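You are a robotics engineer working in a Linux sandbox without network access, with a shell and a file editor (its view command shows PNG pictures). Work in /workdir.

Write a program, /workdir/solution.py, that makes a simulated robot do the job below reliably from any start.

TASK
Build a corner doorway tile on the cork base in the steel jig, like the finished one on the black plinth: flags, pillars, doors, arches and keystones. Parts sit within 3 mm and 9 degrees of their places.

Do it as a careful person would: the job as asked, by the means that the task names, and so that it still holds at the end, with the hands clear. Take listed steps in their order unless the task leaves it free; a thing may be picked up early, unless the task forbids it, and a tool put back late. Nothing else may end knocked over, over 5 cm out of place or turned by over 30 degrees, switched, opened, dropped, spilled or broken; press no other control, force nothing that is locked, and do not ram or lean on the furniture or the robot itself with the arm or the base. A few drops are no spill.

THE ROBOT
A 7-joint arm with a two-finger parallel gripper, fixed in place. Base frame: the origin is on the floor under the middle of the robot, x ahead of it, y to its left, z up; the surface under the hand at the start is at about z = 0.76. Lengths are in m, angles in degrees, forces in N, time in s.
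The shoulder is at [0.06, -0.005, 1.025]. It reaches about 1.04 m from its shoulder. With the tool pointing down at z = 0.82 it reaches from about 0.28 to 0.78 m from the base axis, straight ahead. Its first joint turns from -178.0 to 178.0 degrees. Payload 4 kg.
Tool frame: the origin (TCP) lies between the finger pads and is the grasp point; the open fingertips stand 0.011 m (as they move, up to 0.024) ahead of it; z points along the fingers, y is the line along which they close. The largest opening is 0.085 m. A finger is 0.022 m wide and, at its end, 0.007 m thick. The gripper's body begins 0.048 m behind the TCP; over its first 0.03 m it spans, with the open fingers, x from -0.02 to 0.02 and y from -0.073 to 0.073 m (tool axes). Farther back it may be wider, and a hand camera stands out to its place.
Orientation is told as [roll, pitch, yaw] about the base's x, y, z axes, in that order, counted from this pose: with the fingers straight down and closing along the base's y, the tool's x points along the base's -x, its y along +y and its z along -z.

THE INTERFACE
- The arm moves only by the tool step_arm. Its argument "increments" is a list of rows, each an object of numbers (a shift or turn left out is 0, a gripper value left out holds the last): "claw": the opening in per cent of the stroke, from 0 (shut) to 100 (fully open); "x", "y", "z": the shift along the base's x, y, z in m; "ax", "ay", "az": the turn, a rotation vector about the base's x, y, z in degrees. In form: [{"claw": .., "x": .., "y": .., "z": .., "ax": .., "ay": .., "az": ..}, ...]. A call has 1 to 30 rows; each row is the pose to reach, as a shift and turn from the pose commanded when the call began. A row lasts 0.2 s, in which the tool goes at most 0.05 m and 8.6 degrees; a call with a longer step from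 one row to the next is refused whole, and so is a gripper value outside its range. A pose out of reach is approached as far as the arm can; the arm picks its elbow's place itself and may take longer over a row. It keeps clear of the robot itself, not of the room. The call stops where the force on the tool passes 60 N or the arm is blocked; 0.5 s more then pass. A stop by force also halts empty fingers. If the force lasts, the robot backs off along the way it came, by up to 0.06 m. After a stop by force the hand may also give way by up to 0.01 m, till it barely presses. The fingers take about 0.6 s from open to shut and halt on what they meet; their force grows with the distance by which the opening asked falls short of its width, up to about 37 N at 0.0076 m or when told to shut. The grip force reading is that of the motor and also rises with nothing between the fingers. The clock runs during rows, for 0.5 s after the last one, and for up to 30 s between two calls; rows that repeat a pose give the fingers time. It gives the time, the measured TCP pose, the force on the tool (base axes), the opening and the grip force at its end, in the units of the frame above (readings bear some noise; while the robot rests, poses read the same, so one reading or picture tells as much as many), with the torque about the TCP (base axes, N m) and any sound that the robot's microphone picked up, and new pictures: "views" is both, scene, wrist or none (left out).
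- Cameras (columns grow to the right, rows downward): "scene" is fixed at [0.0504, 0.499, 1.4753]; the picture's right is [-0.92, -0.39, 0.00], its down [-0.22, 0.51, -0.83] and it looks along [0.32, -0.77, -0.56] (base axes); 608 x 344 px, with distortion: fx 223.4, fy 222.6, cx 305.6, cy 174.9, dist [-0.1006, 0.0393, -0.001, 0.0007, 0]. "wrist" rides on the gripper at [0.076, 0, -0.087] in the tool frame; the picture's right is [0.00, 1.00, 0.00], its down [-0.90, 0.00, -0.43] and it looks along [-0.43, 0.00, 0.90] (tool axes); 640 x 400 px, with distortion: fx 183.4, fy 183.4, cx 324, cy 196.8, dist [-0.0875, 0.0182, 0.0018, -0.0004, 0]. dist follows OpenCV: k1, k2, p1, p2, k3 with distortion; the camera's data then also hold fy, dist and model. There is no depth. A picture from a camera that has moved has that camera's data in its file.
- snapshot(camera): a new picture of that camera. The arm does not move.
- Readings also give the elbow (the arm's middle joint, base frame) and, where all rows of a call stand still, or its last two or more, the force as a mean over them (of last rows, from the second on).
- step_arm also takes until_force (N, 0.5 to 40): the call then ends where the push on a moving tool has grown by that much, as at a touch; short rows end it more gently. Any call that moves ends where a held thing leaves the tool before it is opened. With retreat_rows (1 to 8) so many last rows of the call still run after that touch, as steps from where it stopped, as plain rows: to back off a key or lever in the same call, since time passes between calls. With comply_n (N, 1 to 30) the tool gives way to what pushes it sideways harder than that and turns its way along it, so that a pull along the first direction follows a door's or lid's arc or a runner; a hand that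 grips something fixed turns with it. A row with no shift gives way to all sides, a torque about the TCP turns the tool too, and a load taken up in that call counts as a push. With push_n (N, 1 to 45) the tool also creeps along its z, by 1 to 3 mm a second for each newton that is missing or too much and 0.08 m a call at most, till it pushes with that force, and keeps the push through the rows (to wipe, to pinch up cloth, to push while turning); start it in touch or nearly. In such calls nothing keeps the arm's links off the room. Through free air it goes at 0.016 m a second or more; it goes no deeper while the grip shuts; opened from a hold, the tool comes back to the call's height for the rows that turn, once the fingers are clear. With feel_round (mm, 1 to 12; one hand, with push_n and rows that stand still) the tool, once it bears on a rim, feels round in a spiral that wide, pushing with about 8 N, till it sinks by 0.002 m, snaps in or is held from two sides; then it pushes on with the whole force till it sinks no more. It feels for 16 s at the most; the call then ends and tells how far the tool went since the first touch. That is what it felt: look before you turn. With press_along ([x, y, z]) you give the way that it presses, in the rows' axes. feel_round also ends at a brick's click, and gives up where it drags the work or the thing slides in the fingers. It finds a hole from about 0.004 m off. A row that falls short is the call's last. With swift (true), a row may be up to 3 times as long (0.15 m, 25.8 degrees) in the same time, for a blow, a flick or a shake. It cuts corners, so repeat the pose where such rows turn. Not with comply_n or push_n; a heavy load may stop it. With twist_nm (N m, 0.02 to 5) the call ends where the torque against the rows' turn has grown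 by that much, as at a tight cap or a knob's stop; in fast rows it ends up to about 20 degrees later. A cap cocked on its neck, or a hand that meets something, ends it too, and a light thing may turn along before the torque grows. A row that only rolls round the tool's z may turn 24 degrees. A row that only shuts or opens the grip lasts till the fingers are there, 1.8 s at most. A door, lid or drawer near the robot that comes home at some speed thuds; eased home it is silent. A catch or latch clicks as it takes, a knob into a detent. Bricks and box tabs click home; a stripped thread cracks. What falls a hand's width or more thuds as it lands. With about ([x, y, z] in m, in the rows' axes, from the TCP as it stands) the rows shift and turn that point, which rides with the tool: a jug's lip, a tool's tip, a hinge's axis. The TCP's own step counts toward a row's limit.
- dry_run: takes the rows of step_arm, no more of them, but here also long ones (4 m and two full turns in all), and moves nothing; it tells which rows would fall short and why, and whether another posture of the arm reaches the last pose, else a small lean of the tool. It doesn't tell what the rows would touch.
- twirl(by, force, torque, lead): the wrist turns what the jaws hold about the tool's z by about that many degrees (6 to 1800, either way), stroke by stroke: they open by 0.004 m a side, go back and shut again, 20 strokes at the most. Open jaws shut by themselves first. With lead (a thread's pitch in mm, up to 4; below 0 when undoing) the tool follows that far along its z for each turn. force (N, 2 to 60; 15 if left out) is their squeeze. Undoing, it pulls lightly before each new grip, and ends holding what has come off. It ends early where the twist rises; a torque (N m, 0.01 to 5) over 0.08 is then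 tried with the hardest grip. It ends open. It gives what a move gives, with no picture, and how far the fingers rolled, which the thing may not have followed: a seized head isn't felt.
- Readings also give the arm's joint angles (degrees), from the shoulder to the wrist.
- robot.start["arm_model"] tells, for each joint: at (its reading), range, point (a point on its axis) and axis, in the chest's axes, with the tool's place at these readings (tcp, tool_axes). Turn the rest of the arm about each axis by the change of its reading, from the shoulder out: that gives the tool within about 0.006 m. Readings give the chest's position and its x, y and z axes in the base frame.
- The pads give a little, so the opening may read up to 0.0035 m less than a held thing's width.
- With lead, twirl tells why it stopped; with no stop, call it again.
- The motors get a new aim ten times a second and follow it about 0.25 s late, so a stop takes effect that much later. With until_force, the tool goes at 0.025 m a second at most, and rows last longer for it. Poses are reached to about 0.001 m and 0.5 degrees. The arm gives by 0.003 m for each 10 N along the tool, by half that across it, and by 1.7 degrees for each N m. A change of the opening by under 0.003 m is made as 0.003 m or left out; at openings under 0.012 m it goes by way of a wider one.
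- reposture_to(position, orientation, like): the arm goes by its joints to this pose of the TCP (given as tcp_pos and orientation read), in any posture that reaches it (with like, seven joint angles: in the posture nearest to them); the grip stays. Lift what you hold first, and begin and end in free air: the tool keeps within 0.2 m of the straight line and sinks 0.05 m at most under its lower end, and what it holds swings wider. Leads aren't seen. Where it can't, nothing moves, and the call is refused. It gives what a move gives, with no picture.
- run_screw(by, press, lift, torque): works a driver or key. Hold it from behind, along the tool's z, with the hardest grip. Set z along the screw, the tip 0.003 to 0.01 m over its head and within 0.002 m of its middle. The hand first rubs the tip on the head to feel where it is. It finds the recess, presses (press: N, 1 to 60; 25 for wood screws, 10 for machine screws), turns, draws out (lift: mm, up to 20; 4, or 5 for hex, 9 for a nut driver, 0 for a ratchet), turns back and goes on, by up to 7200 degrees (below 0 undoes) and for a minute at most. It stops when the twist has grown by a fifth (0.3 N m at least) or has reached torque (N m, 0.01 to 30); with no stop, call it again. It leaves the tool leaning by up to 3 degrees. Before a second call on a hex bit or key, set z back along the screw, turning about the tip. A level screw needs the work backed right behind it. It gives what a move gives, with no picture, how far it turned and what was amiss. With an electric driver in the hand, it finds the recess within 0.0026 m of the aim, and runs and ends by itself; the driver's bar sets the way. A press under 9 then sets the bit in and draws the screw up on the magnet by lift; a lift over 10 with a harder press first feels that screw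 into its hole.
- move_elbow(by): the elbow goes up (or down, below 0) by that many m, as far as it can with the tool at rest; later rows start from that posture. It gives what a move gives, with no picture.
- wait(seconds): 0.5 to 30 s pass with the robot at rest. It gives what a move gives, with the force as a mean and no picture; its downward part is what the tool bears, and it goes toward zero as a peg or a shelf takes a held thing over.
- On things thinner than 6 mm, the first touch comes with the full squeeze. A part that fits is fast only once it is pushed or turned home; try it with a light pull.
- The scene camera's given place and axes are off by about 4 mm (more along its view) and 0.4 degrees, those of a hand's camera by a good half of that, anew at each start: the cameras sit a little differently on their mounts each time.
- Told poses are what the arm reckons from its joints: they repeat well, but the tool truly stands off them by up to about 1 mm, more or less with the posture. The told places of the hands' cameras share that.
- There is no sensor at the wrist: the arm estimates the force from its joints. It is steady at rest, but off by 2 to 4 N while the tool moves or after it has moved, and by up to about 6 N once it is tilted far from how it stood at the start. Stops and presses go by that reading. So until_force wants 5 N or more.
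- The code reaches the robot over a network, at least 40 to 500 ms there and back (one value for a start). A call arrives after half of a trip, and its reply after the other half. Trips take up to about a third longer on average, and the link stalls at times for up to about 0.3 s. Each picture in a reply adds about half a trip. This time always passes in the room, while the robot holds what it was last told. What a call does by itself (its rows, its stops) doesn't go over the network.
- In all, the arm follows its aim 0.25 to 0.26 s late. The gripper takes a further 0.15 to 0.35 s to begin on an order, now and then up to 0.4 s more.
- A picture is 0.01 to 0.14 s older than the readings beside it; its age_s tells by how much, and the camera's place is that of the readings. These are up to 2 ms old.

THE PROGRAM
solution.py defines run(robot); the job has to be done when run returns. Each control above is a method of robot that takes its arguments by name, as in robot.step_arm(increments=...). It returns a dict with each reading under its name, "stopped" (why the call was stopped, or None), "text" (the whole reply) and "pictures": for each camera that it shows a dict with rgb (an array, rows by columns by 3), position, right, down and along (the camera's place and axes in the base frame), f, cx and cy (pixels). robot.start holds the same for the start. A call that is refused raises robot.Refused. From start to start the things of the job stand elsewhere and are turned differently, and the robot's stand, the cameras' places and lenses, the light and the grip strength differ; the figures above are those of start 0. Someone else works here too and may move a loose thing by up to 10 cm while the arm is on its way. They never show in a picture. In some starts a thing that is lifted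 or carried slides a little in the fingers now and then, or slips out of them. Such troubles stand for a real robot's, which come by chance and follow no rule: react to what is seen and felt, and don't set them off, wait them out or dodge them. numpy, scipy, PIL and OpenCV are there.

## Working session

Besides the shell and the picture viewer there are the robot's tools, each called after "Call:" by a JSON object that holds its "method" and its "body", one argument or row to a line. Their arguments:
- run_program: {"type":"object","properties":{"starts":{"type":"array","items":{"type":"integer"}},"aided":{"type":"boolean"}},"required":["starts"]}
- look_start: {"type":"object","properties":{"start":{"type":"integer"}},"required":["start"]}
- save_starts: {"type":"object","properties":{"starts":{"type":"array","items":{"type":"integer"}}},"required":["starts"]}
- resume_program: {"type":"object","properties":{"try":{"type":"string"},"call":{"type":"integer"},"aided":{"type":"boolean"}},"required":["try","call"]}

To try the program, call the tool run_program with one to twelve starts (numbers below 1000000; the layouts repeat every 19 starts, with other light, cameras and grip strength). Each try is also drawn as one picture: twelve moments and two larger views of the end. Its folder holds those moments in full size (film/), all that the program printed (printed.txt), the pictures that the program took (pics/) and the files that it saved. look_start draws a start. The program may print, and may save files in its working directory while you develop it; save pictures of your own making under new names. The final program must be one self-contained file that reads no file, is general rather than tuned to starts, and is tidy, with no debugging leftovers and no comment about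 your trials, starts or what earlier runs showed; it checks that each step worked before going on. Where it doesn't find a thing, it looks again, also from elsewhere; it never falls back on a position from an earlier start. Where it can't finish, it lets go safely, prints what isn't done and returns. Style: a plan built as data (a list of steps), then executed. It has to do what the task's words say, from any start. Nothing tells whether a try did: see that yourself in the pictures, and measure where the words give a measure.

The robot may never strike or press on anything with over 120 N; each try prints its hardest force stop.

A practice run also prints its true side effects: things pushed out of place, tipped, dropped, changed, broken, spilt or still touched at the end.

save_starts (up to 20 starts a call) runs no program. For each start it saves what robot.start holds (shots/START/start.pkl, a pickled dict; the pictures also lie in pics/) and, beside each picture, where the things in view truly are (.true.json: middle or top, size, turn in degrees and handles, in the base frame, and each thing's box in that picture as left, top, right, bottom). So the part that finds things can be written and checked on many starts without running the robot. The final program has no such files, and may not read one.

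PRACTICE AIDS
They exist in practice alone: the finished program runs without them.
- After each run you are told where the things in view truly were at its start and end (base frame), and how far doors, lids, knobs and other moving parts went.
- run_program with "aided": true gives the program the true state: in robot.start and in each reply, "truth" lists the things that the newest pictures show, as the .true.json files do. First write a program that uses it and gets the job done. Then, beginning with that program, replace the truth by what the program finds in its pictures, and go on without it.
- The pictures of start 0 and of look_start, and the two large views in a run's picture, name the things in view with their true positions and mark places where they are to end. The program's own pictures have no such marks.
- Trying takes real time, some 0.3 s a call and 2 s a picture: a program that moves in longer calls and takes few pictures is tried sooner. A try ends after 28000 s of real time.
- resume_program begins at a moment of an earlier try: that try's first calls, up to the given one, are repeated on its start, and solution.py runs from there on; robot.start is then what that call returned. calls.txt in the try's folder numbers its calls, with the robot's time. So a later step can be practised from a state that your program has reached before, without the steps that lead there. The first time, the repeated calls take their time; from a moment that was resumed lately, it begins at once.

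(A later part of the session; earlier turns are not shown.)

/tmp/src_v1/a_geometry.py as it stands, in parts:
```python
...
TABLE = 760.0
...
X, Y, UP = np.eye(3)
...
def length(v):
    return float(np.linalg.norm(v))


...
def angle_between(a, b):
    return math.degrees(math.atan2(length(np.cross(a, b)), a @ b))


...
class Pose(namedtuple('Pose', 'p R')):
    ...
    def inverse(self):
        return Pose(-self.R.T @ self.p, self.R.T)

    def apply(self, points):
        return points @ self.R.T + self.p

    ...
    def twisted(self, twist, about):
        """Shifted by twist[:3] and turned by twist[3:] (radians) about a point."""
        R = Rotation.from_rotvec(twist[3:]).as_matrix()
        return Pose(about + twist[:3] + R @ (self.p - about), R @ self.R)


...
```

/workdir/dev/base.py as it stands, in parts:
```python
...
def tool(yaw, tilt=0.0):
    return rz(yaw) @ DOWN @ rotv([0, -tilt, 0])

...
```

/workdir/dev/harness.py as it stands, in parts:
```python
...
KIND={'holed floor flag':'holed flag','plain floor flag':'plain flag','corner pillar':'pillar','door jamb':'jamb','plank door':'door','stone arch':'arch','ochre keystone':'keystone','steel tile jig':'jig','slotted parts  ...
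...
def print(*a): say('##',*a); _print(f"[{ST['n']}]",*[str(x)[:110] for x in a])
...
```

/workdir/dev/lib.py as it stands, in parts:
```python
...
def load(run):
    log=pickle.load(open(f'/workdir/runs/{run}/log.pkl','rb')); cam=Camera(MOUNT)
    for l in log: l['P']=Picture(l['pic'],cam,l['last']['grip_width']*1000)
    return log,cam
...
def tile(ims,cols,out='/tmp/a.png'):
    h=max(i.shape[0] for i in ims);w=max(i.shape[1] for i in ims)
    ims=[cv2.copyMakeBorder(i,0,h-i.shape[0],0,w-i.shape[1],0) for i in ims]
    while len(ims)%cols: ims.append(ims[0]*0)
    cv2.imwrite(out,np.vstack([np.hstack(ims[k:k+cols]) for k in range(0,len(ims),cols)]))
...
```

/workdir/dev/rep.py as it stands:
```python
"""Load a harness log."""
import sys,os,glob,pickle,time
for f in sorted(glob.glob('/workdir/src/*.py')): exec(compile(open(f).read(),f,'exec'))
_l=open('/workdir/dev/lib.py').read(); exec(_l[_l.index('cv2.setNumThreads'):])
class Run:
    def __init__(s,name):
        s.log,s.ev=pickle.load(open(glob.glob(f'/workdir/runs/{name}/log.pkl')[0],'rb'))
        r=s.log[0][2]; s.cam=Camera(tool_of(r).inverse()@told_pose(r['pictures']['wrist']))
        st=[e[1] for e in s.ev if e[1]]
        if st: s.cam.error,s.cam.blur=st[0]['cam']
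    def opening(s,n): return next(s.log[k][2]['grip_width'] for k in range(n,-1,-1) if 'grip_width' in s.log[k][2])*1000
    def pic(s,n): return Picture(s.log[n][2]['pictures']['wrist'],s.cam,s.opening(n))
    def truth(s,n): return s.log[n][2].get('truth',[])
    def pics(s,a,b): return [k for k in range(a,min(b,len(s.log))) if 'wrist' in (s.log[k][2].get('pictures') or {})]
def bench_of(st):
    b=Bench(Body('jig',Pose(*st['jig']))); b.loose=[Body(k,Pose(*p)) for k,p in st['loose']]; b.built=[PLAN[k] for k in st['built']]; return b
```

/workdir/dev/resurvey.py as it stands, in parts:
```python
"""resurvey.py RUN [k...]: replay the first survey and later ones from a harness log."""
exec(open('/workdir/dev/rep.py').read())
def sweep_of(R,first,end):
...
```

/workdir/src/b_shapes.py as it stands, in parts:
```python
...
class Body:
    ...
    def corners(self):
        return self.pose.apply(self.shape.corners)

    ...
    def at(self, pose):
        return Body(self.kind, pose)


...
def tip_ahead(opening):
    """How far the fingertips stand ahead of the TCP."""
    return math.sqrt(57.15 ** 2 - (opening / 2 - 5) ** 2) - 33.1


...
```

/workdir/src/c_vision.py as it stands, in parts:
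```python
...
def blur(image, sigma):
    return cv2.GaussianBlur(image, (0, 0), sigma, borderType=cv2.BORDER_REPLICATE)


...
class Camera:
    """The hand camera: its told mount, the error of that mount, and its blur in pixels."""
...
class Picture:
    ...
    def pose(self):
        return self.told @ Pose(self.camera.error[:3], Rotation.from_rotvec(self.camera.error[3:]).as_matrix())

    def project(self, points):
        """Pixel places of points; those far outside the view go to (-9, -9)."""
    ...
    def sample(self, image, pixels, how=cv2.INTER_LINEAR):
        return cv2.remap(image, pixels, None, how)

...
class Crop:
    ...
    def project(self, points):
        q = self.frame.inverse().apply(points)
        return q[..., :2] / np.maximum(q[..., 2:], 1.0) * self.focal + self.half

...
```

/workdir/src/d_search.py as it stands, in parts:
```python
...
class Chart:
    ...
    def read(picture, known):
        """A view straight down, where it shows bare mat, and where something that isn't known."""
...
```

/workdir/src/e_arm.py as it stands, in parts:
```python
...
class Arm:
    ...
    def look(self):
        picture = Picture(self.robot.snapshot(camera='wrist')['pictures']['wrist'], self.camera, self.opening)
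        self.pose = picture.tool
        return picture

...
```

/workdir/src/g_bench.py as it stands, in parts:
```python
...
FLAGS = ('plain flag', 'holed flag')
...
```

```bash
cd /workdir; grep -v "    id " runs/015_start209/diag.txt | cut -c1-200 | head -170
```

```text
[0 0s] /workdir/runs/015_start209 ['stopped', 'text', 'time_s', 'tcp_pos', 'orientation', 'ft_force', 'torque', 'grip_width', 'gripper_force', 'joint angles', 'elbow', 'chest position', 'chest axes', 
[50 71s] survey 37s cpu missing [] built 0 cam [-3.4  0.5  1.8 -0.1 -0.1  0.2] 0.80 []
[50 71s] == inner flag 0.1s at [ -20. -135.    4.] r 425 up [0. 0. 1.] slack 7 direct
[56 111s]   examine q 0.80 moved [ 0.1 -0.1  0. ] 0.1 truth d [-1.6  1.2  0.3] yaw -0.7 tilt 0
[62 118s]   took w 37.2 hold-nominal [0.4 0.  0.3]
[64 122s]   jig q 0.87 [-0.3  0.   0.3] 0.0 z 0.3
[64 122s]   hold like [0.9] [-0.4 -1.6] -1.9 to seat [ 0.1 -0.4 17.5] truth d [-1.3  1.2 -0.4] yaw 0.6 tilt 0
[71 146s]   FEEL 1.5 from [-0.4  0.2  3.7] went [-0.4 -0.1  1.9] 18s
[72 146s]   jig q 0.83 [0.1 0.1 0.1] -0.0 z 0.4
[72 146s]   hold like [0.88] [-0.3  0.3] -0.6 to seat [ 0.6 -0.1  1.2] truth d [-1.9  0.8 -0.3] yaw 0.0 tilt 1
[79 158s]   jig q 0.88 [-0.1 -0.2  0.3] 0.0 z 0.6
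[79 158s]   sits inner flag q 0.78 [ 0.1 -0.4 -0.4] 2.0 truth d [-1.2  0.9 -0.3] yaw -0.1 tilt 0
[81 161s] == first jamb flag 0.1s at [-146.   30.    3.] r 627 up [0. 0. 1.] slack 7 direct
[87 169s]   examine q 0.79 moved [-0.2 -0.1  0. ] 0.2 truth d [-1.1  0.5  0.3] yaw -0.1 tilt 0
[93 175s]   took w 36.7 hold-nominal [-0.1 -0.  -0.2]
[95 180s]   jig q 0.83 [-0.1 -0.1 -0.4] 0.1 z 0.3
[95 180s]   hold like [0.84] [1.4 0.1] 10.4 to seat [-0.6 -0.6 33.4] truth d [-2.4  2.4 -0.4] yaw -0.2 tilt 4
[96 181s] ## regrasp first jamb flag
[98 187s]   hold like [0.38, 0.38] [-0.  0.] 0.0 to seat [-88.8  88.1  16.9] truth d [-1.3  0.7 -1.9] yaw -132.9 tilt 84
[102 193s] == first jamb flag 0.1s at [  78. -140.    3.] r 397 up [0. 0. 1.] slack 7 direct
[108 202s]   examine q 0.79 moved [-0.2  0.4  0. ] 0.2 truth d [-1.2 -0.7  0.3] yaw -0.1 tilt 0
[113 207s]   took w 37.2 hold-nominal [ 0.4 -0.   0.5]
[115 212s]   jig q 0.83 [0.2 0.5 0.1] -0.2 z 0.4
[115 212s]   hold like [0.76] [-0.   1.3] 12.2 to seat [ 1.1 -0.8 31.5] truth d [-0.3 -0.9  2.4] yaw -0.2 tilt 0
[116 214s] ## regrasp first jamb flag
[118 217s]   hold like [0.78] [-0.3  0.2] -2.5 to seat [-149.2   -4.1    0.3] truth d [ 0.  -0.6  1.7] yaw -0.8 tilt 12
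[122 223s] == first jamb flag 0.1s at [127. -85.   3.] r 449 up [0. 0. 1.] slack 7 direct
[128 231s]   examine q 0.78 moved [ 1.6 -1.1  0. ] 0.4 truth d [-1.  -0.1  0.3] yaw -0.4 tilt 0
[134 237s]   took w 36.7 hold-nominal [-0.5 -0.  -0.3]
[136 240s]   jig q 0.84 [-0.2 -0.5  0.1] 0.1 z 0.4
[136 240s]   hold like [0.75] [-0.4  0.9] 7.8 to seat [-1.2  1.1 31.9] truth d [-0.8  0.7  2. ] yaw -0.1 tilt 0
[143 252s]   FEEL 1.5 from [-1.   0.8 18.3] went [ 0.2  0.1 16.4] 6s
[144 252s]   jig q 0.68 [-0.5  0.1 -0.1] 0.1 z 0.4
[144 252s]   hold like [0.69, 0.69] [-1.2  0.9] -9.8 to seat [-0.7  0.9  1. ] truth d [ 0.1 -0.3  3. ] yaw -0.1 tilt 6
[150 258s]   jig q 0.77 [ 1.2 -0.9  0.4] 0.7 z 0.8
[150 258s]   hold like [0.73] [-0.9  0.9] -2.2 to seat [-0.4  1.  -2.6] truth d [ 0.2 -0.5  3.2] yaw -0.3 tilt 2
[157 270s]   jig q 0.83 [ 0.1 -0.   0.3] 0.0 z 1.1
[157 270s]   sits first jamb flag q 0.75 [ 0.  -0.6  0.7] 2.8 truth d [-0.3  0.5 -0.8] yaw -1.0 tilt 0
[159 273s] == second jamb flag 0.1s at [-196.  102.    3.] r 713 up [0. 0. 1.] slack 7 direct
[165 282s]   examine q 0.74 moved [-0.3  0.3  0. ] 0.0 truth d [-1.1 -0.4  0.3] yaw 0.0 tilt 0
[169 287s]   took w 36.7 hold-nominal [-0.7  0.  -0.2]
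[171 291s]   jig q 0.79 [ 0.7  0.3 -0.5] 0.1 z 0.6
[171 291s]   hold like [0.88] [ 0.1 -1.1] -0.2 to seat [ 0.  -0.3 34.9] truth d [-1.   0.8 -0.1] yaw -0.1 tilt 0
[174 295s]   jig q 0.79 [-0.3  0.3 -0.2] -0.0 z 0.3
[174 295s]   hold like [0.88] [-0.8  1.8] -0.4 to seat [ 0.5  0.2 -1.4] truth d [-1.2  0.1  2.4] yaw -0.0 tilt 0
[181 304s]   jig q 0.81 [ 0.2 -0.3 -0.1] -0.1 z 0.2
[181 304s]   sits second jamb flag q 0.79 [-0.2 -0.1 -0.2] 2.0 truth d [-1.   0.6  0.1] yaw 0.1 tilt 0
[183 308s] == corner flag 0.3s at [  20. -108.   18.] r 441 up [-1.  0.  0.] slack 7 turn: close [-0. -1. -0.] slants 40 50 -> up [0. 0. 1.] at [ 105. -109.    3.]
[190 320s]   examine q 0.61 moved [1.1 2.  0. ] 0.0 truth d [-1.5  0.8 -0.2] yaw 57.0 tilt 90
[195 326s]   took w 36.7 hold-nominal [-0.1  0.  -0.4]
[197 334s]   hold like [0.73] [0.7 0.5] -0.1 to seat [-179.8   -0.7    3.3] truth d [ 0.5  1.6 -1.2] yaw -0.3 tilt 0
[201 339s] == corner flag 0.1s at [ 105. -109.    3.] r 429 up [0. 0. 1.] slack 7 direct
[207 347s]   examine q 0.80 moved [1.8 1.3 0. ] 0.0 truth d [-1.2  0.5  0.3] yaw -0.0 tilt 0
[211 351s]   took w 36.7 hold-nominal [ 0.2  0.  -0.6]
[213 355s]   jig q 0.77 [-0.2 -0.   0.2] 0.0 z 0.4
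[213 355s]   hold like [0.8] [-1.4  0.1] -6.0 to seat [ 1.   0.8 32.3] truth d [-1.1  0.2  0.5] yaw 0.3 tilt 1
[220 380s]   FEEL 1.5 from [ 0.2  0.2 19.3] went [-1.3 -0.  11.4] 19s
[221 380s]   jig q 0.71 [-0.2  0.  -0.1] 0.1 z 0.3
[221 380s]   hold like [0.77] [1. 1.] 7.0 to seat [ 0.1 -0.6  7.1] truth d [-0.9  0.5  1.9] yaw -0.4 tilt 6
[228 389s]   jig q 0.78 [ 0.3 -0.2  0.2] -0.1 z 0.5
[228 389s]   sits corner flag q 0.78 [ 0.5 -0.1  0.4] 1.0 truth d [-1.1  0.2 -0.2] yaw 0.0 tilt 0
[230 394s] == corner pillar 0.1s at [261. -82.  37.] r 477 up [0. 0. 1.] slack 7 direct
[236 405s]   examine q 0.72 moved [-0.1 -0.   0. ] 1.4 truth d [-0.7  0.9  0.4] yaw -0.1 tilt 0
[242 412s]   took w 18.8 hold-nominal [-0.5  0.  -0.5]
[245 421s]   jig q 0.75 [-0.4  0.  -0.4] -0.0 z 0.0
[245 421s]   hold like [0.64, 0.64] [ 0.5 -1.3] -0.4 to seat [-0.6 -1.1 25.6] truth d [ 0.4  1.1 -1.2] yaw -0.0 tilt 0
[248 425s]   jig q 0.75 [0.3 0.1 0.1] 0.1 z 0.1
[248 425s]   hold like [0.67, 0.67] [ 0.6 -1.5] -0.5 to seat [-1.4 -1.5  3.2] truth d [ 1.   2.3 -2.9] yaw 0.4 tilt 1
[254 448s]   FEEL 2.0 from [ 0.3 -0.1  3.6] went [0.1 0.3 0.2] 18s
[255 448s]   jig q 0.71 [ 0.2  0.2 -0.1] 0.1 z 0.0
[255 448s]   hold like [0.68, 0.68] [ 2.7 -0.9] 2.4 to seat [-0.5 -1.5  4.3] truth d [ 0.9  3.1 -3.9] yaw -0.1 tilt 4
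[256 450s] ## regrasp corner pillar
[258 455s]   hold like [0.57, 0.57] [-0.4  0.1] -0.6 to seat [-190.   -29.6   -7.8] truth d [ 0.4  3.2 -3.8] yaw -0.2 tilt 1
[262 461s] == corner pillar 0.1s at [126. -88.  38.] r 449 up [0. 0. 1.] slack 7 direct
[268 468s]   examine q 0.71 moved [1.1 1.6 0. ] 0.2 truth d [-1.4  0.3  0.4] yaw 0.2 tilt 0
[273 474s]   took w 18.8 hold-nominal [-0.7  0.   0.2]
[275 480s]   jig q 0.73 [-0.1  0.1 -0.1] 0.0 z -0.0
[275 480s]   hold like [0.92] [-0.2 -0. ] -0.1 to seat [-0.3  0.7 23.4] truth d [-1.2 -0.3  0.1] yaw 0.0 tilt 0
[281 486s]   jig q 0.72 [ 0.1 -0.1  0.5] 0.1 z 0.5
[281 486s]   hold like [0.92] [-0.1  0.1] -0.0 to seat [ 0.2 -0.  -0.2] truth d [-1.8  0.6  0.2] yaw -0.0 tilt 0
[288 496s]   jig q 0.73 [ 0.1  0.  -0.6] 0.1 z -0.1
[288 496s]   sits corner pillar q 0.61 [-0.5 -0.3 -0. ] 0.3 truth d [-1.7  0.5  0.5] yaw -0.2 tilt 0
[290 500s] == first jamb 0.0s at [133. -20.  28.] r 518 up [0. 0. 1.] slack 7 direct
[296 509s]   examine q 0.73 moved [-0.4 -0.1  0. ] 1.0 truth d [-1.2  0.8  0.2] yaw -0.3 tilt 0
[303 517s]   took w 19.3 hold-nominal [-0.2  0.  -0.8]
[305 521s]   jig q 0.75 [-0.2 -0.3  1. ] -0.2 z 0.9
[305 521s]   hold like [0.69, 0.69] [-1.7 -1.8] -2.9 to seat [-1.   1.  25.4] truth d [-0.9  0.9 -2.1] yaw 0.7 tilt 0
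[309 526s]   jig q 0.72 [-0.   0.1 -0.6] -0.0 z 0.3
[309 526s]   hold like [0.69, 0.69] [-0.2 -0.4] -0.6 to seat [ 0.2 -0.2  2.3] truth d [-0.   1.  -2.4] yaw -0.1 tilt 3
[315 535s]   jig q 0.75 [ 0.1  0.3 -0.1] 0.3 z 0.1
[315 535s]   sits first jamb q 0.63 [-0.1  0.5 -0. ] 1.7 truth d [-1.2 -0.5  0.1] yaw -0.3 tilt 0
[318 541s] == second jamb 0.1s at [218. -87.  28.] r 462 up [0. 0. 1.] slack 7 direct
[324 551s]   examine q 0.74 moved [0.2 0.4 0. ] 0.3 truth d [-1.1 -0.3  0.2] yaw 1.5 tilt 0
[328 557s]   took w 19.3 hold-nominal [-0.1  0.   0.7]
[330 563s]   jig q 0.74 [ 0.2 -0.4  0.3] -0.2 z 0.4
[330 563s]   hold like [0.82] [2.  1.8] 4.2 to seat [ 1.4 -0.1 21.4] truth d [-1.1 -0.5  1.4] yaw -0.2 tilt 0
[336 569s]   jig q 0.73 [-0.4 -0.1 -0.1] -0.0 z 0.4
[336 569s]   hold like [0.78] [-1.   0.8] -0.5 to seat [ 0.3 -0.  -2. ] truth d [ 0.4 -0.6  2.8] yaw -0.2 tilt 4
[343 582s]   jig q 0.77 [0.5 0.  0.2] 0.1 z 0.5
[343 582s]   sits second jamb q 0.67 [ 0.1  0.2 -0.1] 2.5 truth d [-1.7  0.3 -0.3] yaw -0.1 tilt 0
[345 584s] == first door 0.1s at [214.  -6.  34.] r 540 up [0. 0. 1.] slack 7 direct
[351 595s]   examine q 0.52 moved [-0.2  0.2  0. ] 0.8 truth d [-1.3  0.6  0.5] yaw 0.6 tilt 0
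[358 602s]   took w 5.9 hold-nominal [-0.5  0.   0.1]
[360 608s]   jig q 0.77 [-0.2  0.1 -0.7] -0.1 z -0.2
[360 608s]   hold like [] [-0.  0.] 0.0 to seat [ 0.5  1.2 87.5] truth d [-2.3 -1.   0.2] yaw -0.0 tilt 1
[366 617s]   jig q 0.72 [-0.1 -0.5  0.7] -0.2 z 0.6
[366 617s]   hold like [] [-24.3  -7.4] -32.0 to seat [-4.4 -4.9  2.4] truth d [ 3.7  5.8 -2.4] yaw 0.1 tilt 0
[367 618s] ## regrasp first door
[369 623s]   hold like [] [17.2 20.1] 23.7 to seat [-159.7   -0.7  -18. ] truth d [-6.  -3.4 13. ] yaw -0.0 tilt 32
[373 629s] == first door 0.1s at [126. -88.  29.] r 449 up [0. 0. 1.] slack 7 direct
[380 637s]   examine q -0.16 moved [ 3.  -0.5  0. ] 0.8 truth d [ 19.7 -18.7 -26.5] yaw 0.8 tilt 90
[380 637s] ## first door: the door is not where it was
[412 676s]   jig q 0.78 [0.2 0.5 0. ] 0.1 z 0.0
[412 676s]   sits inner flag q 0.77 [ 0.5 -0.2  0. ] 1.6 
[412 676s]   sits first jamb flag q 0.65 [-0.9 -0.4  0.6] 9.5 
[412 676s]   sits second jamb flag q 0.69 [ 0.7 -0.   0.1] 2.7 
[412 676s]   sits corner flag q 0.74 [-0.2 -1.   0.3] 6.2 
[412 676s]   sits corner pillar q 0.63 [ 0.2 -0.2 -0.1] 1.1 
[412 676s]   sits first jamb q 0.63 [-0.6 -0.1 -0.6] 2.1 
[412 676s]   sits second jamb q 0.66 [ 0.   0.2 -0.3] 1.9 
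[412 676s]   sits first door q -1.06 [-1.1 -0.8 -1.8] 3.8 
[412 676s]   sits second door q -2.00 [-0.4 -2.8 -2.4] 2.8 
[412 676s]   suspects [124. -59.   7.] [-196.  108.    7.] [208.  -3.  21.] [42. 40. 12.] [252.  33.  25.] [-49.  31.  12.]
[412 676s] survey 11s cpu missing [] built 7 cam [-3.4  0.5  1.8 -0.1 -0.1  0.2] 0.80 [('doo', 124, -57, 3, 90)]
[412 676s] == first door 0.1s at [241.  27.  34.] r 577 up [0. 0. 1.] slack 7 direct
[418 695s]   examine q 0.60 moved [-0.2  0.3  0. ] 0.5 truth d [-0.8  0.6  0.5] yaw 0.3 tilt 0
[423 701s]   took w 5.9 hold-nominal [-0.4  0.   0.1]
[425 708s]   jig q 0.77 [-0.1 -0.1 -0.4] -0.0 z -0.4
[425 708s]   hold like [] [-0.  0.] -0.0 to seat [-0.7  1.  87.3] truth d [-2.1 -0.5  0.6] yaw -0.1 tilt 0
[429 715s]   jig q 0.72 [ 0.  -0.2  1.2] -0.2 z 0.9
[429 715s]   hold like [] [-24.4  -7.2] -32.0 to seat [-4.3 -5.9  2.2] truth d [ 3.6  5.7 -2.5] yaw 0.5 tilt 0
[430 716s] ## regrasp first door
[432 721s]   hold like [] [-18.5   7.3] -33.7 to seat [-75.1 -97.5 -28.3] truth d [ 1.4  2.3 23. ] yaw 0.6 tilt 32
[436 727s] == first door 0.1s at [128.  39.  29.] r 576 up [0. 0. 1.] slack 7 direct
[443 736s]   examine q -0.20 moved [-3.  -1.6  0. ] 1.5 truth d [-20.3  -6.6  -7.5] yaw -136.5 tilt 90
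[443 736s] ## first door: the door is not where it was
[475 771s]   jig q 0.78 [0.1 0.3 0. ] 0.2 z 0.0
[475 771s]   sits inner flag q 0.78 [ 0.2 -0.4 -0.2] 1.8 
[475 771s]   sits first jamb flag q 0.64 [-0.8 -0.2  1.7] 8.7 
[475 771s]   sits second jamb flag q 0.71 [ 0.5 -0.2  0. ] 2.4 
[475 771s]   sits corner flag q 0.74 [-0.2 -1.   0.8] 7.0 
[475 771s]   sits corner pillar q 0.63 [ 0.5 -0.2  0.1] 0.7 
[475 771s]   sits first jamb q 0.62 [-0.9  0.1 -0.3] 1.6 
[475 771s]   sits second jamb q 0.62 [ 0.1  0.1 -0.6] 1.6 
[475 771s]   sits first door q -1.10 [-1.1 -0.3 -0.7] 3.7 
[475 771s]   sits second door q -1.98 [-0.4 -2.7 -2.2] 2.9 
[475 771s]   suspects [-196.  108.    9.] [150.  30.  11.] [41. 41. 13.] [-34.  41.  15.] [210.  -3.  18.] [15. 28. 30.]
[485 800s] survey 45s cpu missing [] built 7 cam [-3.4  0.5  1.8 -0.1 -0.1  0.2] 0.80 [('doo', 124, -57, 3, 90), ('doo', 151, 29, 22, 90)]
[485 800s] == first door 0.4s at [124. -57.   3.] r 480 up [0. 1. 0.] slack 7 turn: close [-1. -0. -0.] slants 40 50 -> up [0. 0. 1.] at [126. -88.  29.]
[491 843s]   examine q 0.56 moved [-0.4 -0.2  0. ] 0.1 truth d [-0.9  1.   0.2] yaw 179.7 tilt 90
[496 848s]   took w 44.0 hold-nominal [ 0.3  0.  -0.2]
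[498 854s]   hold like [] [ 0.9 -1.4] 1.5 to seat [-171.1   -8.4   -4.5] truth d [-1.7 -0.2 -3.9] yaw 179.8 tilt 0
[502 861s] == first door 0.2s at [126. -88.  29.] r 449 up [0. 0. 1.] slack 7 direct
[508 871s]   examine q 0.54 moved [ 0.7 -0.1  0. ] 0.3 truth d [-1.  -0.1  0.5] yaw 0.3 tilt 0
[515 878s]   took w 5.9 hold-nominal [-0.2  0.  -0.1]
[517 884s]   jig q 0.82 [-0.  -0.2  0.6] -0.0 z 0.6
[517 884s]   hold like [] [ 0. -0.] -0.0 to seat [ 0.2  1.5 86.9] truth d [-2.   0.1  0.1] yaw 0.1 tilt 1
[523 893s]   jig q 0.71 [ 0.1 -0.1 -0. ] -0.2 z 0.6
[523 893s]   hold like [] [-24.3  -7.1] -32.0 to seat [-4.4 -5.5  2.4] truth d [ 3.6  6.3 -2.4] yaw -0.1 tilt 0
[524 895s] ## regrasp first door
[526 899s]   hold like [] [23.3  7. ] 31.4 to seat [-163.9   -3.5   -5.8] truth d [-1.8  0.3 -0.3] yaw -0.1 tilt 32
[530 906s] == first door 0.1s at [126. -88.  29.] r 449 up [0. 0. 1.] slack 7 direct
[536 918s]   examine q 0.57 moved [0.7 1.1 0. ] 0.3 truth d [-1.  -0.3  0.5] yaw -0.3 tilt 0
[541 924s]   took w 5.9 hold-nominal [-0.1  0.  -0. ]
[543 929s]   jig q 0.79 [-0.1  0.2 -0.3] 0.4 z 0.3
[543 929s]   hold like [] [0. 0.] -0.0 to seat [-0.  -0.2 87.3] truth d [-0.8  0.7 -0.1] yaw 0.2 tilt 0
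[547 953s]   FEEL 1.5 from [ 0.2 -0.1  2.8] went [-0.8 -0.7  0.7] 18s
[548 953s]   jig q 0.71 [ 0.1  0.3 -0. ] -0.1 z 0.3
[548 953s]   hold like [] [-0.  0.] 0.0 to seat [ 1.4 -0.8  2.2] truth d [-1.3  0.1 -2. ] yaw -0.0 tilt 0
[555 964s]   jig q 0.72 [ 0.1  0.2 -0.3] 0.1 z 0.0
```

```bash
cd /workdir; export OMP_NUM_THREADS=1 OPENBLAS_NUM_THREADS=1; cat > /tmp/t1.py <<'EOF'
exec(open('/workdir/dev/rep.py').read())
ims=[]
for run,ns in (('015_start200',(62,64,89,91,112,114)),('015_start209',(242,245,248,358,360,366))):
    R=Run(run)
    for n in ns:
        im=R.log[n][2]['pictures']['wrist']['rgb'][...,::-1][150:330,250:400].copy()
        im=cv2.resize(im,None,fx=2.4,fy=2.4,interpolation=cv2.INTER_CUBIC); cv2.putText(im,str(n),(5,20),0,.7,(0,0,255),2); ims.append(im)
tile(ims,6)
EOF
python3 /tmp/t1.py
```

```text
(no output)
```

View /tmp/a.png

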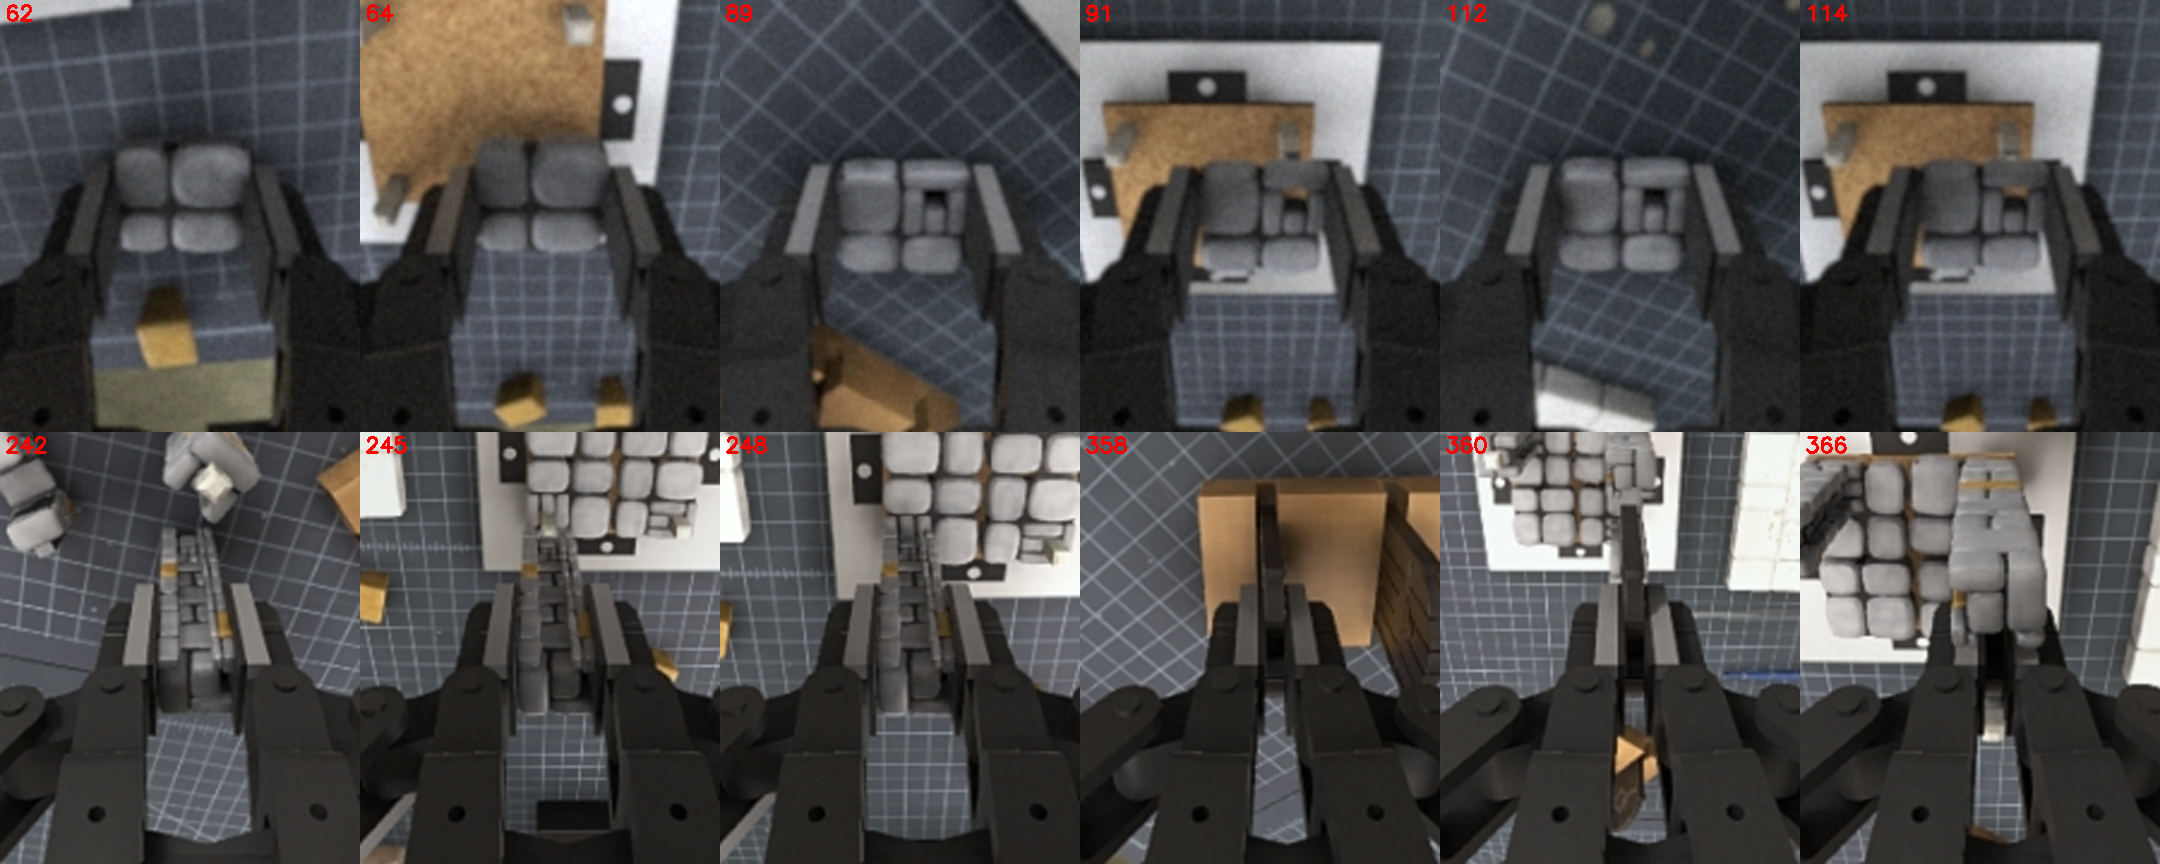

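```bash
cd /workdir; export OMP_NUM_THREADS=1 OPENBLAS_NUM_THREADS=1; cat > dev/holds.py <<'EOF'
"""Collect in-hand picture sequences with truth from harness logs -> data/holds.pkl"""
exec(open('/workdir/dev/rep.py').read())
out=[]
for run in sys.argv[1:]:
    R=Run(run); seq=None
    for e in R.ev:
        if e[0] not in('took','hold') or not e[1]['held']: continue
        st=e[1]; n=st['n']
        if 'wrist' not in (R.log[n][2].get('pictures') or {}): continue
        P=R.pic(n); kind,h=st['held']; part=Body(kind,P.tool@Pose(*h))
        c=[t for t in R.truth(n) if KIND.get(t['name'])==kind]
        t=min(c,key=lambda t:length(np.array(t['centre'])*1000-part.centre)) if c else None
        d=dict(n=n,pic=R.log[n][2]['pictures']['wrist'],opening=R.opening(n),st=st,c=t and P.tool.inverse().apply(np.array(t['centre'])*1000),tilt=t and t['tilt'],slant=angle_between(P.tool.R[:,2],-UP),z=part.corners[:,2].min()-TABLE,
               atjig=length((part.centre-Pose(*st['jig']).p)[:2])<50)
        if e[0]=='took': seq=dict(run=run,kind=kind,hold=Pose(*h),cam=(R.cam.mount,R.cam.error,R.cam.blur),shots=[d]); out.append(seq)
        else: seq['shots'].append(d)
for s in out:
    s['hold']=tuple(s['hold']); s['cam']=(tuple(s['cam'][0]),*s['cam'][1:]); a=s['shots'][0]
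    print(s['run'][4:],a['n'],s['kind'],f"sl{a['slant']:.0f} t{a['tilt']}",' | '.join(f"{'J' if d['atjig'] else ''}z{d['z']:.0f} sl{d['slant']:.0f} t{d['tilt']} d({(d['c']-a['c'])[0]:.1f},{(d['c']-a['c'])[2]:.1f})" for d in s['shots'][1:] if d['c'] is not None))
pickle.dump(out,open('/workdir/data/holds_%s.pkl'%sys.argv[1][:3],'wb'))
EOF
python3 dev/holds.py 015_start{200,202,107,100,209,213}
```

```text
start200 62 plain flag sl0 t0 Jz29 sl0 t1 d(-0.2,0.5) | Jz14 sl0 t1 d(-0.9,0.7)
start200 89 holed flag sl0 t0 Jz45 sl0 t0 d(-2.0,0.0) | z14 sl81 t83 d(-3.0,2.0)
start200 112 holed flag sl0 t0 Jz45 sl0 t0 d(-1.7,0.0)
start200 130 holed flag sl0 t0 Jz45 sl0 t0 d(0.7,0.3) | Jz22 sl3 t3 d(1.1,1.1) | z14 sl11 t11 d(0.8,0.4)
start200 162 holed flag sl0 t0 Jz45 sl0 t0 d(0.4,0.7) | z15 sl80 t80 d(1.1,-0.3)
start202 62 plain flag sl0 t0 Jz37 sl0 t1 d(-0.2,0.0) | Jz13 sl3 t2 d(-0.2,0.3)
start202 93 holed flag sl10 t0 z12 sl10 t0 d(0.2,0.1)
start202 109 holed flag sl0 t0 
start202 155 holed flag sl0 t0 Jz45 sl0 t0 d(-0.0,0.8) | z87 sl77 t77 d(0.8,-0.3)
start202 211 holed flag sl0 t0 Jz45 sl1 t0 d(-0.1,0.7) | z84 sl77 t79 d(-0.6,1.8)
start202 268 holed flag sl0 t0 Jz45 sl0 t0 d(-0.0,1.0) | z16 sl78 t78 d(0.9,0.4)
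start202 294 holed flag sl1 t0 z12 sl0 t1 d(0.0,0.2)
start202 311 holed flag sl0 t0 Jz46 sl0 t0 d(-1.1,0.7)
start202 331 holed flag sl10 t0 z13 sl10 t0 d(0.1,0.9)
start202 350 holed flag sl0 t0 Jz44 sl0 t0 d(-0.3,0.5)
start202 370 holed flag sl40 t90 z15 sl50 t1 d(-0.8,0.7)
start202 391 holed flag sl0 t0 Jz44 sl0 t0 d(-0.9,0.5) | Jz29 sl1 t1 d(-0.8,-0.2) | Jz30 sl0 t0 d(-0.8,1.0) | z11 sl1 t1 d(-0.6,0.7)
start202 425 holed flag sl0 t0 Jz45 sl0 t16 d(0.3,8.1) | z11 sl9 t24 d(0.8,9.0)
start107 63 plain flag sl0 t0 Jz37 sl0 t0 d(0.6,0.4) | Jz13 sl4 t1 d(1.3,-0.6)
start107 97 holed flag sl10 t0 z12 sl10 t0 d(-0.2,0.7)
start107 114 holed flag sl0 t0 Jz45 sl0 t0 d(0.5,0.2) | z15 sl78 t78 d(0.1,0.3)
start107 171 holed flag sl0 t0 Jz45 sl0 t0 d(-0.4,0.2) | z87 sl77 t77 d(-0.6,1.2)
start107 228 holed flag sl0 t0 Jz45 sl0 t0 d(-0.7,0.5) | z89 sl77 t78 d(-1.0,0.5)
start107 285 holed flag sl0 t0 Jz45 sl0 t1 d(-0.6,0.1) | z14 sl77 t77 d(-0.6,1.2)
start107 390 holed flag sl0 t0 Jz45 sl0 t0 d(-0.0,0.6) | z87 sl77 t77 d(-0.6,0.7)
start107 449 holed flag sl0 t0 z13 sl0 t0 d(0.6,0.7)
start107 466 holed flag sl0 t0 Jz45 sl0 t0 d(1.3,0.2) | z61 sl79 t79 d(1.2,0.9)
start100 61 plain flag sl0 t0 
start100 108 plain flag sl0 t0 Jz37 sl0 t0 d(1.4,0.4) | Jz12 sl4 t4 d(1.7,0.3)
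start100 137 holed flag sl0 t0 Jz46 sl0 t0 d(-1.3,0.1) | z15 sl79 t79 d(-1.1,-1.0)
start100 158 holed flag sl0 t0 Jz45 sl0 t1 d(0.7,0.3) | z15 sl79 t79 d(1.0,-1.0)
start100 183 holed flag sl20 t0 z11 sl20 t0 d(-0.5,0.7)
start100 203 holed flag sl0 t0 Jz46 sl0 t0 d(3.6,0.9) | Jz15 sl6 t6 d(4.1,0.6) | Jz12 sl8 t8 d(3.3,0.9)
start100 317 holed flag sl0 t0 Jz44 sl1 t0 d(0.1,0.4) | Jz12 sl1 t0 d(-0.7,-0.1)
start209 62 plain flag sl0 t0 Jz28 sl0 t0 d(-1.5,0.1) | Jz14 sl2 t1 d(-1.9,0.2)
start209 93 holed flag sl0 t0 Jz46 sl1 t4 d(0.0,1.8) | z15 sl79 t84 d(1.6,1.7)
start209 113 holed flag sl0 t0 Jz45 sl0 t0 d(-1.4,0.3) | z13 sl12 t12 d(-1.8,1.0)
start209 134 holed flag sl0 t0 Jz45 sl0 t0 d(-0.9,0.2) | Jz14 sl6 t6 d(-0.5,0.1) | Jz11 sl2 t2 d(-0.5,0.8)
start209 169 holed flag sl0 t0 Jz46 sl0 t0 d(-1.0,0.3) | Jz13 sl0 t0 d(-1.1,-0.3)
start209 195 holed flag sl40 t90 z15 sl50 t0 d(0.8,0.2)
start209 211 holed flag sl0 t0 Jz45 sl0 t1 d(-0.5,0.7) | Jz20 sl6 t6 d(-0.0,0.3)
start209 242 pillar sl0 t1 Jz45 sl0 t0 d(0.8,0.2) | Jz23 sl1 t1 d(0.3,0.3) | Jz24 sl1 t4 d(0.9,0.4) | z13 sl2 t1 d(1.0,0.4)
start209 273 pillar sl0 t0 Jz44 sl0 t0 d(0.8,0.3) | Jz21 sl0 t0 d(0.5,0.2)
start209 303 jamb sl0 t0 Jz45 sl0 t0 d(2.4,0.5) | Jz23 sl2 t3 d(1.7,0.4)
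start209 328 jamb sl0 t0 Jz45 sl0 t0 d(-2.4,0.6) | Jz20 sl4 t4 d(-2.2,-0.1)
start209 358 door sl1 t1 Jz108 sl0 t1 d(0.5,0.3) | Jz21 sl0 t0 d(0.8,0.2) | z14 sl32 t32 d(1.2,-1.0)
start209 423 door sl0 t1 Jz108 sl0 t0 d(0.7,-0.1) | Jz21 sl0 t0 d(0.3,0.2) | z14 sl32 t32 d(0.4,-0.5)
start209 496 door sl40 t90 z15 sl50 t0 d(1.5,0.2)
start209 515 door sl0 t1 Jz108 sl0 t1 d(1.3,0.3) | Jz21 sl0 t0 d(1.0,0.2) | z14 sl32 t32 d(0.7,-0.1)
start209 541 door sl0 t0 Jz109 sl0 t0 d(-0.7,0.5) | Jz23 sl0 t0 d(0.1,2.4)
start209 568 door sl40 t90 z13 sl50 t1 d(-0.7,0.2)
start209 587 door sl0 t1 Jz108 sl0 t1 d(-1.0,-0.2) | Jz21 sl0 t0 d(-1.4,-0.0) | z14 sl32 t32 d(0.1,0.3)
start209 613 door sl0 t0 Jz108 sl0 t0 d(-1.1,0.2) | Jz21 sl0 t0 d(-1.4,-0.1) | z14 sl32 t32 d(0.7,0.1)
start209 641 door sl0 t1 Jz108 sl0 t0 d(-1.6,5.0) | Jz26 sl0 t0 d(-1.5,5.1) | z14 sl33 t32 d(0.3,5.3)
start209 669 door sl0 t0 Jz108 sl0 t0 d(-1.1,-0.1) | Jz21 sl1 t0 d(-1.2,-0.1) | z14 sl33 t30 d(0.2,3.9)
start209 696 door sl0 t1 Jz108 sl0 t1 d(-1.4,0.1) | Jz21 sl0 t0 d(-1.4,-0.2) | z14 sl32 t30 d(-2.1,5.4)
start209 720 door sl0 t0 Jz108 sl0 t0 d(-1.8,-0.8) | Jz21 sl0 t0 d(-1.2,-0.2) | z13 sl32 t32 d(0.4,-0.2)
start209 747 door sl0 t0 Jz108 sl0 t0 d(-1.2,0.1) | Jz21 sl0 t0 d(-2.2,0.3) | z14 sl32 t32 d(-0.1,0.5)
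start209 772 door sl0 t1 Jz108 sl0 t1 d(-1.4,-0.3) | Jz21 sl1 t0 d(-1.3,-0.0) | z14 sl33 t23 d(6.3,20.0)
start209 836 door sl0 t90 z12 sl0 t90 d(0.2,0.4)
start213 66 plain flag sl0 t0 Jz39 sl0 t0 d(-0.7,1.1) | Jz12 sl1 t1 d(-0.6,0.2)
start213 93 holed flag sl0 t0 Jz45 sl0 t1 d(-1.2,0.3) | z16 sl79 t79 d(-0.1,-0.5)
start213 116 holed flag sl1 t0 z12 sl0 t1 d(0.1,0.6)
start213 135 holed flag sl0 t0 Jz45 sl0 t0 d(-1.2,-0.1)
start213 153 holed flag sl0 t0 z12 sl0 t0 d(0.3,-0.1)
start213 170 holed flag sl0 t0 
start213 265 holed flag sl30 t31 z13 sl0 t3 d(-0.8,-0.2)
start213 284 holed flag sl0 t0 
start213 381 holed flag sl41 t42 z13 sl4 t4 d(0.1,0.5)
start213 398 holed flag sl0 t0 Jz45 sl0 t0 d(-0.7,0.4) | Jz13 sl6 t6 d(-0.2,0.5) | Jz12 sl3 t2 d(-0.3,0.4)
start213 437 holed flag sl16 t17 z13 sl4 t2 d(-0.2,-0.0)
start213 454 holed flag sl0 t0 Jz45 sl0 t1 d(0.1,0.1) | Jz13 sl2 t2 d(-0.1,0.5)
```

```bash
cd /workdir; export OMP_NUM_THREADS=1 OPENBLAS_NUM_THREADS=1; cat > dev/imp.py <<'EOF'
exec(open('/workdir/dev/rep.py').read())
S=[s for f in sorted(glob.glob('/workdir/data/holds_*.pkl')) for s in pickle.load(open(f,'rb'))]
SLID={('202',425),('209',93)}
class Imp(Imprint):
    def __init__(s,picture,part,mode): s.mode=mode; super().__init__(picture,part)
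    def detail(s,picture,part):
        pixels=picture.project(part.pose.apply(s.points)); w=np.float32(s.inner*picture.sample(picture.free,pixels))
        c=picture.sample(picture.colour,pixels); sm=lambda a,g: blur(a*w,g)/(blur(w,g)+1e-6)
        b=sm(np.log(np.maximum(c[...,0],0)+.1),.7); out=[]
        if 'band' in s.mode: d=b-sm(b,4)
        if 'fine' in s.mode: d=b-sm(b,1.5)
        if 'hat' in s.mode:
            d=cv2.morphologyEx(np.where(w>0,b,sm(b,3)),cv2.MORPH_BLACKHAT,cv2.getStructuringElement(cv2.MORPH_ELLIPSE,(7,7))); d=d-sm(d,5)
        if 'norm' in s.mode: d=d/np.sqrt(sm(d*d,3)+.3*np.average(d*d,weights=w+1e-9))
        d=(d*w)[s.inner]; d=d/(length(d)+1e-6)
        if 'warm' in s.mode:
            k=sm(c[...,1]/(c[...,0]+.1),.7); k=((k-sm(k,4))*w)[s.inner]/np.sqrt(s.inner.sum())/.06
            d=np.r_[d,k]
        return d/(length(d)+1e-6)
    def follow(self,picture,part,pivot):
        x,y,z=picture.tool.R.T
        moves=np.array([np.r_[-UP+y*y[2],0,0,0],np.r_[0,0,0,y/30]]); prior,amounts=np.eye(2)*3e-4,np.zeros(2)
        moved=lambda by: part.at(part.pose.twisted(by@moves,pivot))
        l0=self.look@self.detail(picture,part)
        for _ in range(8):
            slope=np.array([self.detail(picture,moved(amounts+n))-self.detail(picture,moved(amounts-n)) for n in .3*np.eye(2)])/.6
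            rest=self.look-self.detail(picture,moved(amounts))
            amounts+=1.3*np.linalg.solve(slope@slope.T+prior,slope@rest-prior@amounts)
        return l0,self.look@self.detail(picture,moved(amounts)),amounts[0],amounts[1]*57.3/30
def pic(s,d):
    cam=Camera(Pose(*s['cam'][0])); cam.error,cam.blur=s['cam'][1:]; return Picture(d['pic'],cam,d['opening'])
if __name__=='__main__':
  modes=sys.argv[1:]; res={m:[] for m in modes}
  for s in S:
    if s['kind'] in('door','keystone') or len(s['shots'])<2: continue
    a,b=s['shots'][:2]; A,B=pic(s,a),pic(s,b); pa,pb=(Body(s['kind'],P.tool@Pose(*s['hold'])) for P in (A,B))
    pivot=B.tool.p+B.tool.R[:,2]*(tip_ahead(b['opening'])-(3 if s['kind'] in FLAGS else 10)); line=f"{s['run'][9:]} {a['n']:3d} {s['kind'][:6]:6}"
    for m in modes:
        r=Imp(A,pa,m).follow(B,pb,pivot); line+=f" | {r[0]:.2f} {r[1]:.2f} {r[2]:4.1f} {r[3]:5.1f}"
        if (s['run'][9:],a['n']) not in SLID: res[m].append(r)
    if (s['run'][9:],a['n']) in SLID or s['kind'] not in FLAGS or abs(r[3])>6: print(line,'SLID' if (s['run'][9:],a['n']) in SLID else '')
  for m in modes:
    r=np.array(res[m]); print(m,len(r),'like0 min/med',r[:,0].min().round(2),np.median(r[:,0]).round(2),'gain max',(r[:,1]-r[:,0]).max().round(2),'dz rms/max',r[:,2].std().round(2),abs(r[:,2]).max().round(2),'piv rms/max',np.sqrt((r[:,3]**2).mean()).round(1),abs(r[:,3]).max().round(1))
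EOF
python3 dev/imp.py band fine hat hatnorm finenorm hatnormwarm
```

```text
200  89 holed  | 0.47 0.85 -2.2   9.4 | 0.40 0.79 -1.9   9.2 | 0.44 0.83 -2.1   9.1 | 0.65 0.82 -1.9   7.5 | 0.56 0.75 -1.7   7.4 | 0.46 0.65 -2.0   7.7 
200 112 holed  | 0.54 0.87 -2.2   9.0 | 0.48 0.81 -2.0   9.1 | 0.53 0.82 -2.0   8.4 | 0.68 0.83 -1.8   6.5 | 0.61 0.76 -1.7   7.0 | 0.47 0.65 -1.9   7.5 
202 311 holed  | 0.47 0.82 -2.9  12.8 | 0.44 0.54 -1.3   5.4 | 0.59 0.67 -1.5   7.2 | 0.69 0.76 -1.4   6.1 | 0.60 0.64 -0.9   2.6 | 0.49 0.56 -1.6   7.0 
202 425 holed  | 0.42 0.58  1.5  -6.9 | 0.39 0.54  1.5  -8.2 | 0.46 0.55  0.9  -4.9 | 0.36 0.44  1.3  -5.6 | 0.33 0.45  1.4  -7.1 | 0.36 0.43  1.1  -4.1 SLID
107 114 holed  | 0.36 0.85 -2.9  11.5 | 0.38 0.77 -2.5  10.8 | 0.46 0.47 -0.4  -4.6 | 0.66 0.85 -2.3   8.8 | 0.58 0.81 -2.1   8.4 | 0.38 0.62 -2.4   8.1 
100 203 holed  | 0.70 0.73 -1.1  -6.7 | 0.65 0.68 -0.9  -4.8 | 0.72 0.73  1.0   1.6 | 0.75 0.78  0.3  -1.6 | 0.69 0.71  0.1  -1.6 | 0.52 0.69  4.5  14.9 
209  62 plain  | 0.74 0.90 -1.9  -1.1 | 0.66 0.85 -1.4  -0.0 | 0.69 0.87 -1.7   0.0 | 0.72 0.89 -1.7  -0.1 | 0.65 0.84 -1.5  -0.4 | 0.62 0.84 -1.5   7.9 
209  93 holed  | 0.69 0.85 -0.7  10.3 | 0.50 0.77 -0.7  10.8 | 0.61 0.80 -0.4   8.8 | 0.69 0.83 -0.3   8.6 | 0.58 0.80 -0.2   8.1 | 0.43 0.57 -0.5   9.2 SLID
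209 195 holed  | 0.61 0.75 -5.6  -7.3 | 0.57 0.71 -4.4  -7.0 | 0.68 0.82 -5.4  -7.1 | 0.67 0.80 -5.7  -8.0 | 0.55 0.69 -4.6  -5.6 | 0.66 0.79 -5.6  -7.8 
209 242 pillar | 0.63 0.63 -0.1   0.1 | 0.67 0.67 -0.0   0.1 | 0.69 0.69 -0.0   0.0 | 0.65 0.65 -0.1   0.3 | 0.65 0.65 -0.1   0.3 | 0.77 0.77 -0.1   0.3 
209 273 pillar | 0.92 0.92 -0.0  -0.1 | 0.90 0.90 -0.0  -0.1 | 0.92 0.93 -0.1  -0.1 | 0.91 0.92 -0.0  -0.2 | 0.90 0.90 -0.0  -0.1 | 0.93 0.93 -0.0  -0.1 
209 303 jamb   | 0.67 0.69 -0.8  -0.3 | 0.69 0.71 -0.7  -0.6 | 0.78 0.78 -0.2  -0.1 | 0.76 0.76 -0.3  -0.2 | 0.64 0.68 -0.8  -0.2 | 0.91 0.92 -0.4  -0.3 
209 328 jamb   | 0.79 0.82  1.4   3.8 | 0.75 0.81  1.1   3.0 | 0.74 0.77  1.0   2.7 | 0.70 0.76  1.1   3.0 | 0.71 0.78  1.2   3.0 | 0.70 0.75  1.1   3.0 
band 51 like0 min/med 0.32 0.67 gain max 0.49 dz rms/max 1.27 5.65 piv rms/max 8.2 16.1
fine 51 like0 min/med 0.35 0.64 gain max 0.4 dz rms/max 1.04 4.37 piv rms/max 4.5 11.7
hat 51 like0 min/med 0.44 0.7 gain max 0.39 dz rms/max 1.22 5.4 piv rms/max 3.8 11.2
hatnorm 51 like0 min/med 0.47 0.75 gain max 0.21 dz rms/max 1.06 5.69 piv rms/max 3.7 11.2
finenorm 51 like0 min/med 0.25 0.67 gain max 0.24 dz rms/max 1.01 4.61 piv rms/max 3.4 8.7
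hatnormwarm 51 like0 min/med 0.36 0.61 gain max 0.24 dz rms/max 1.32 5.6 piv rms/max 4.4 14.9
```

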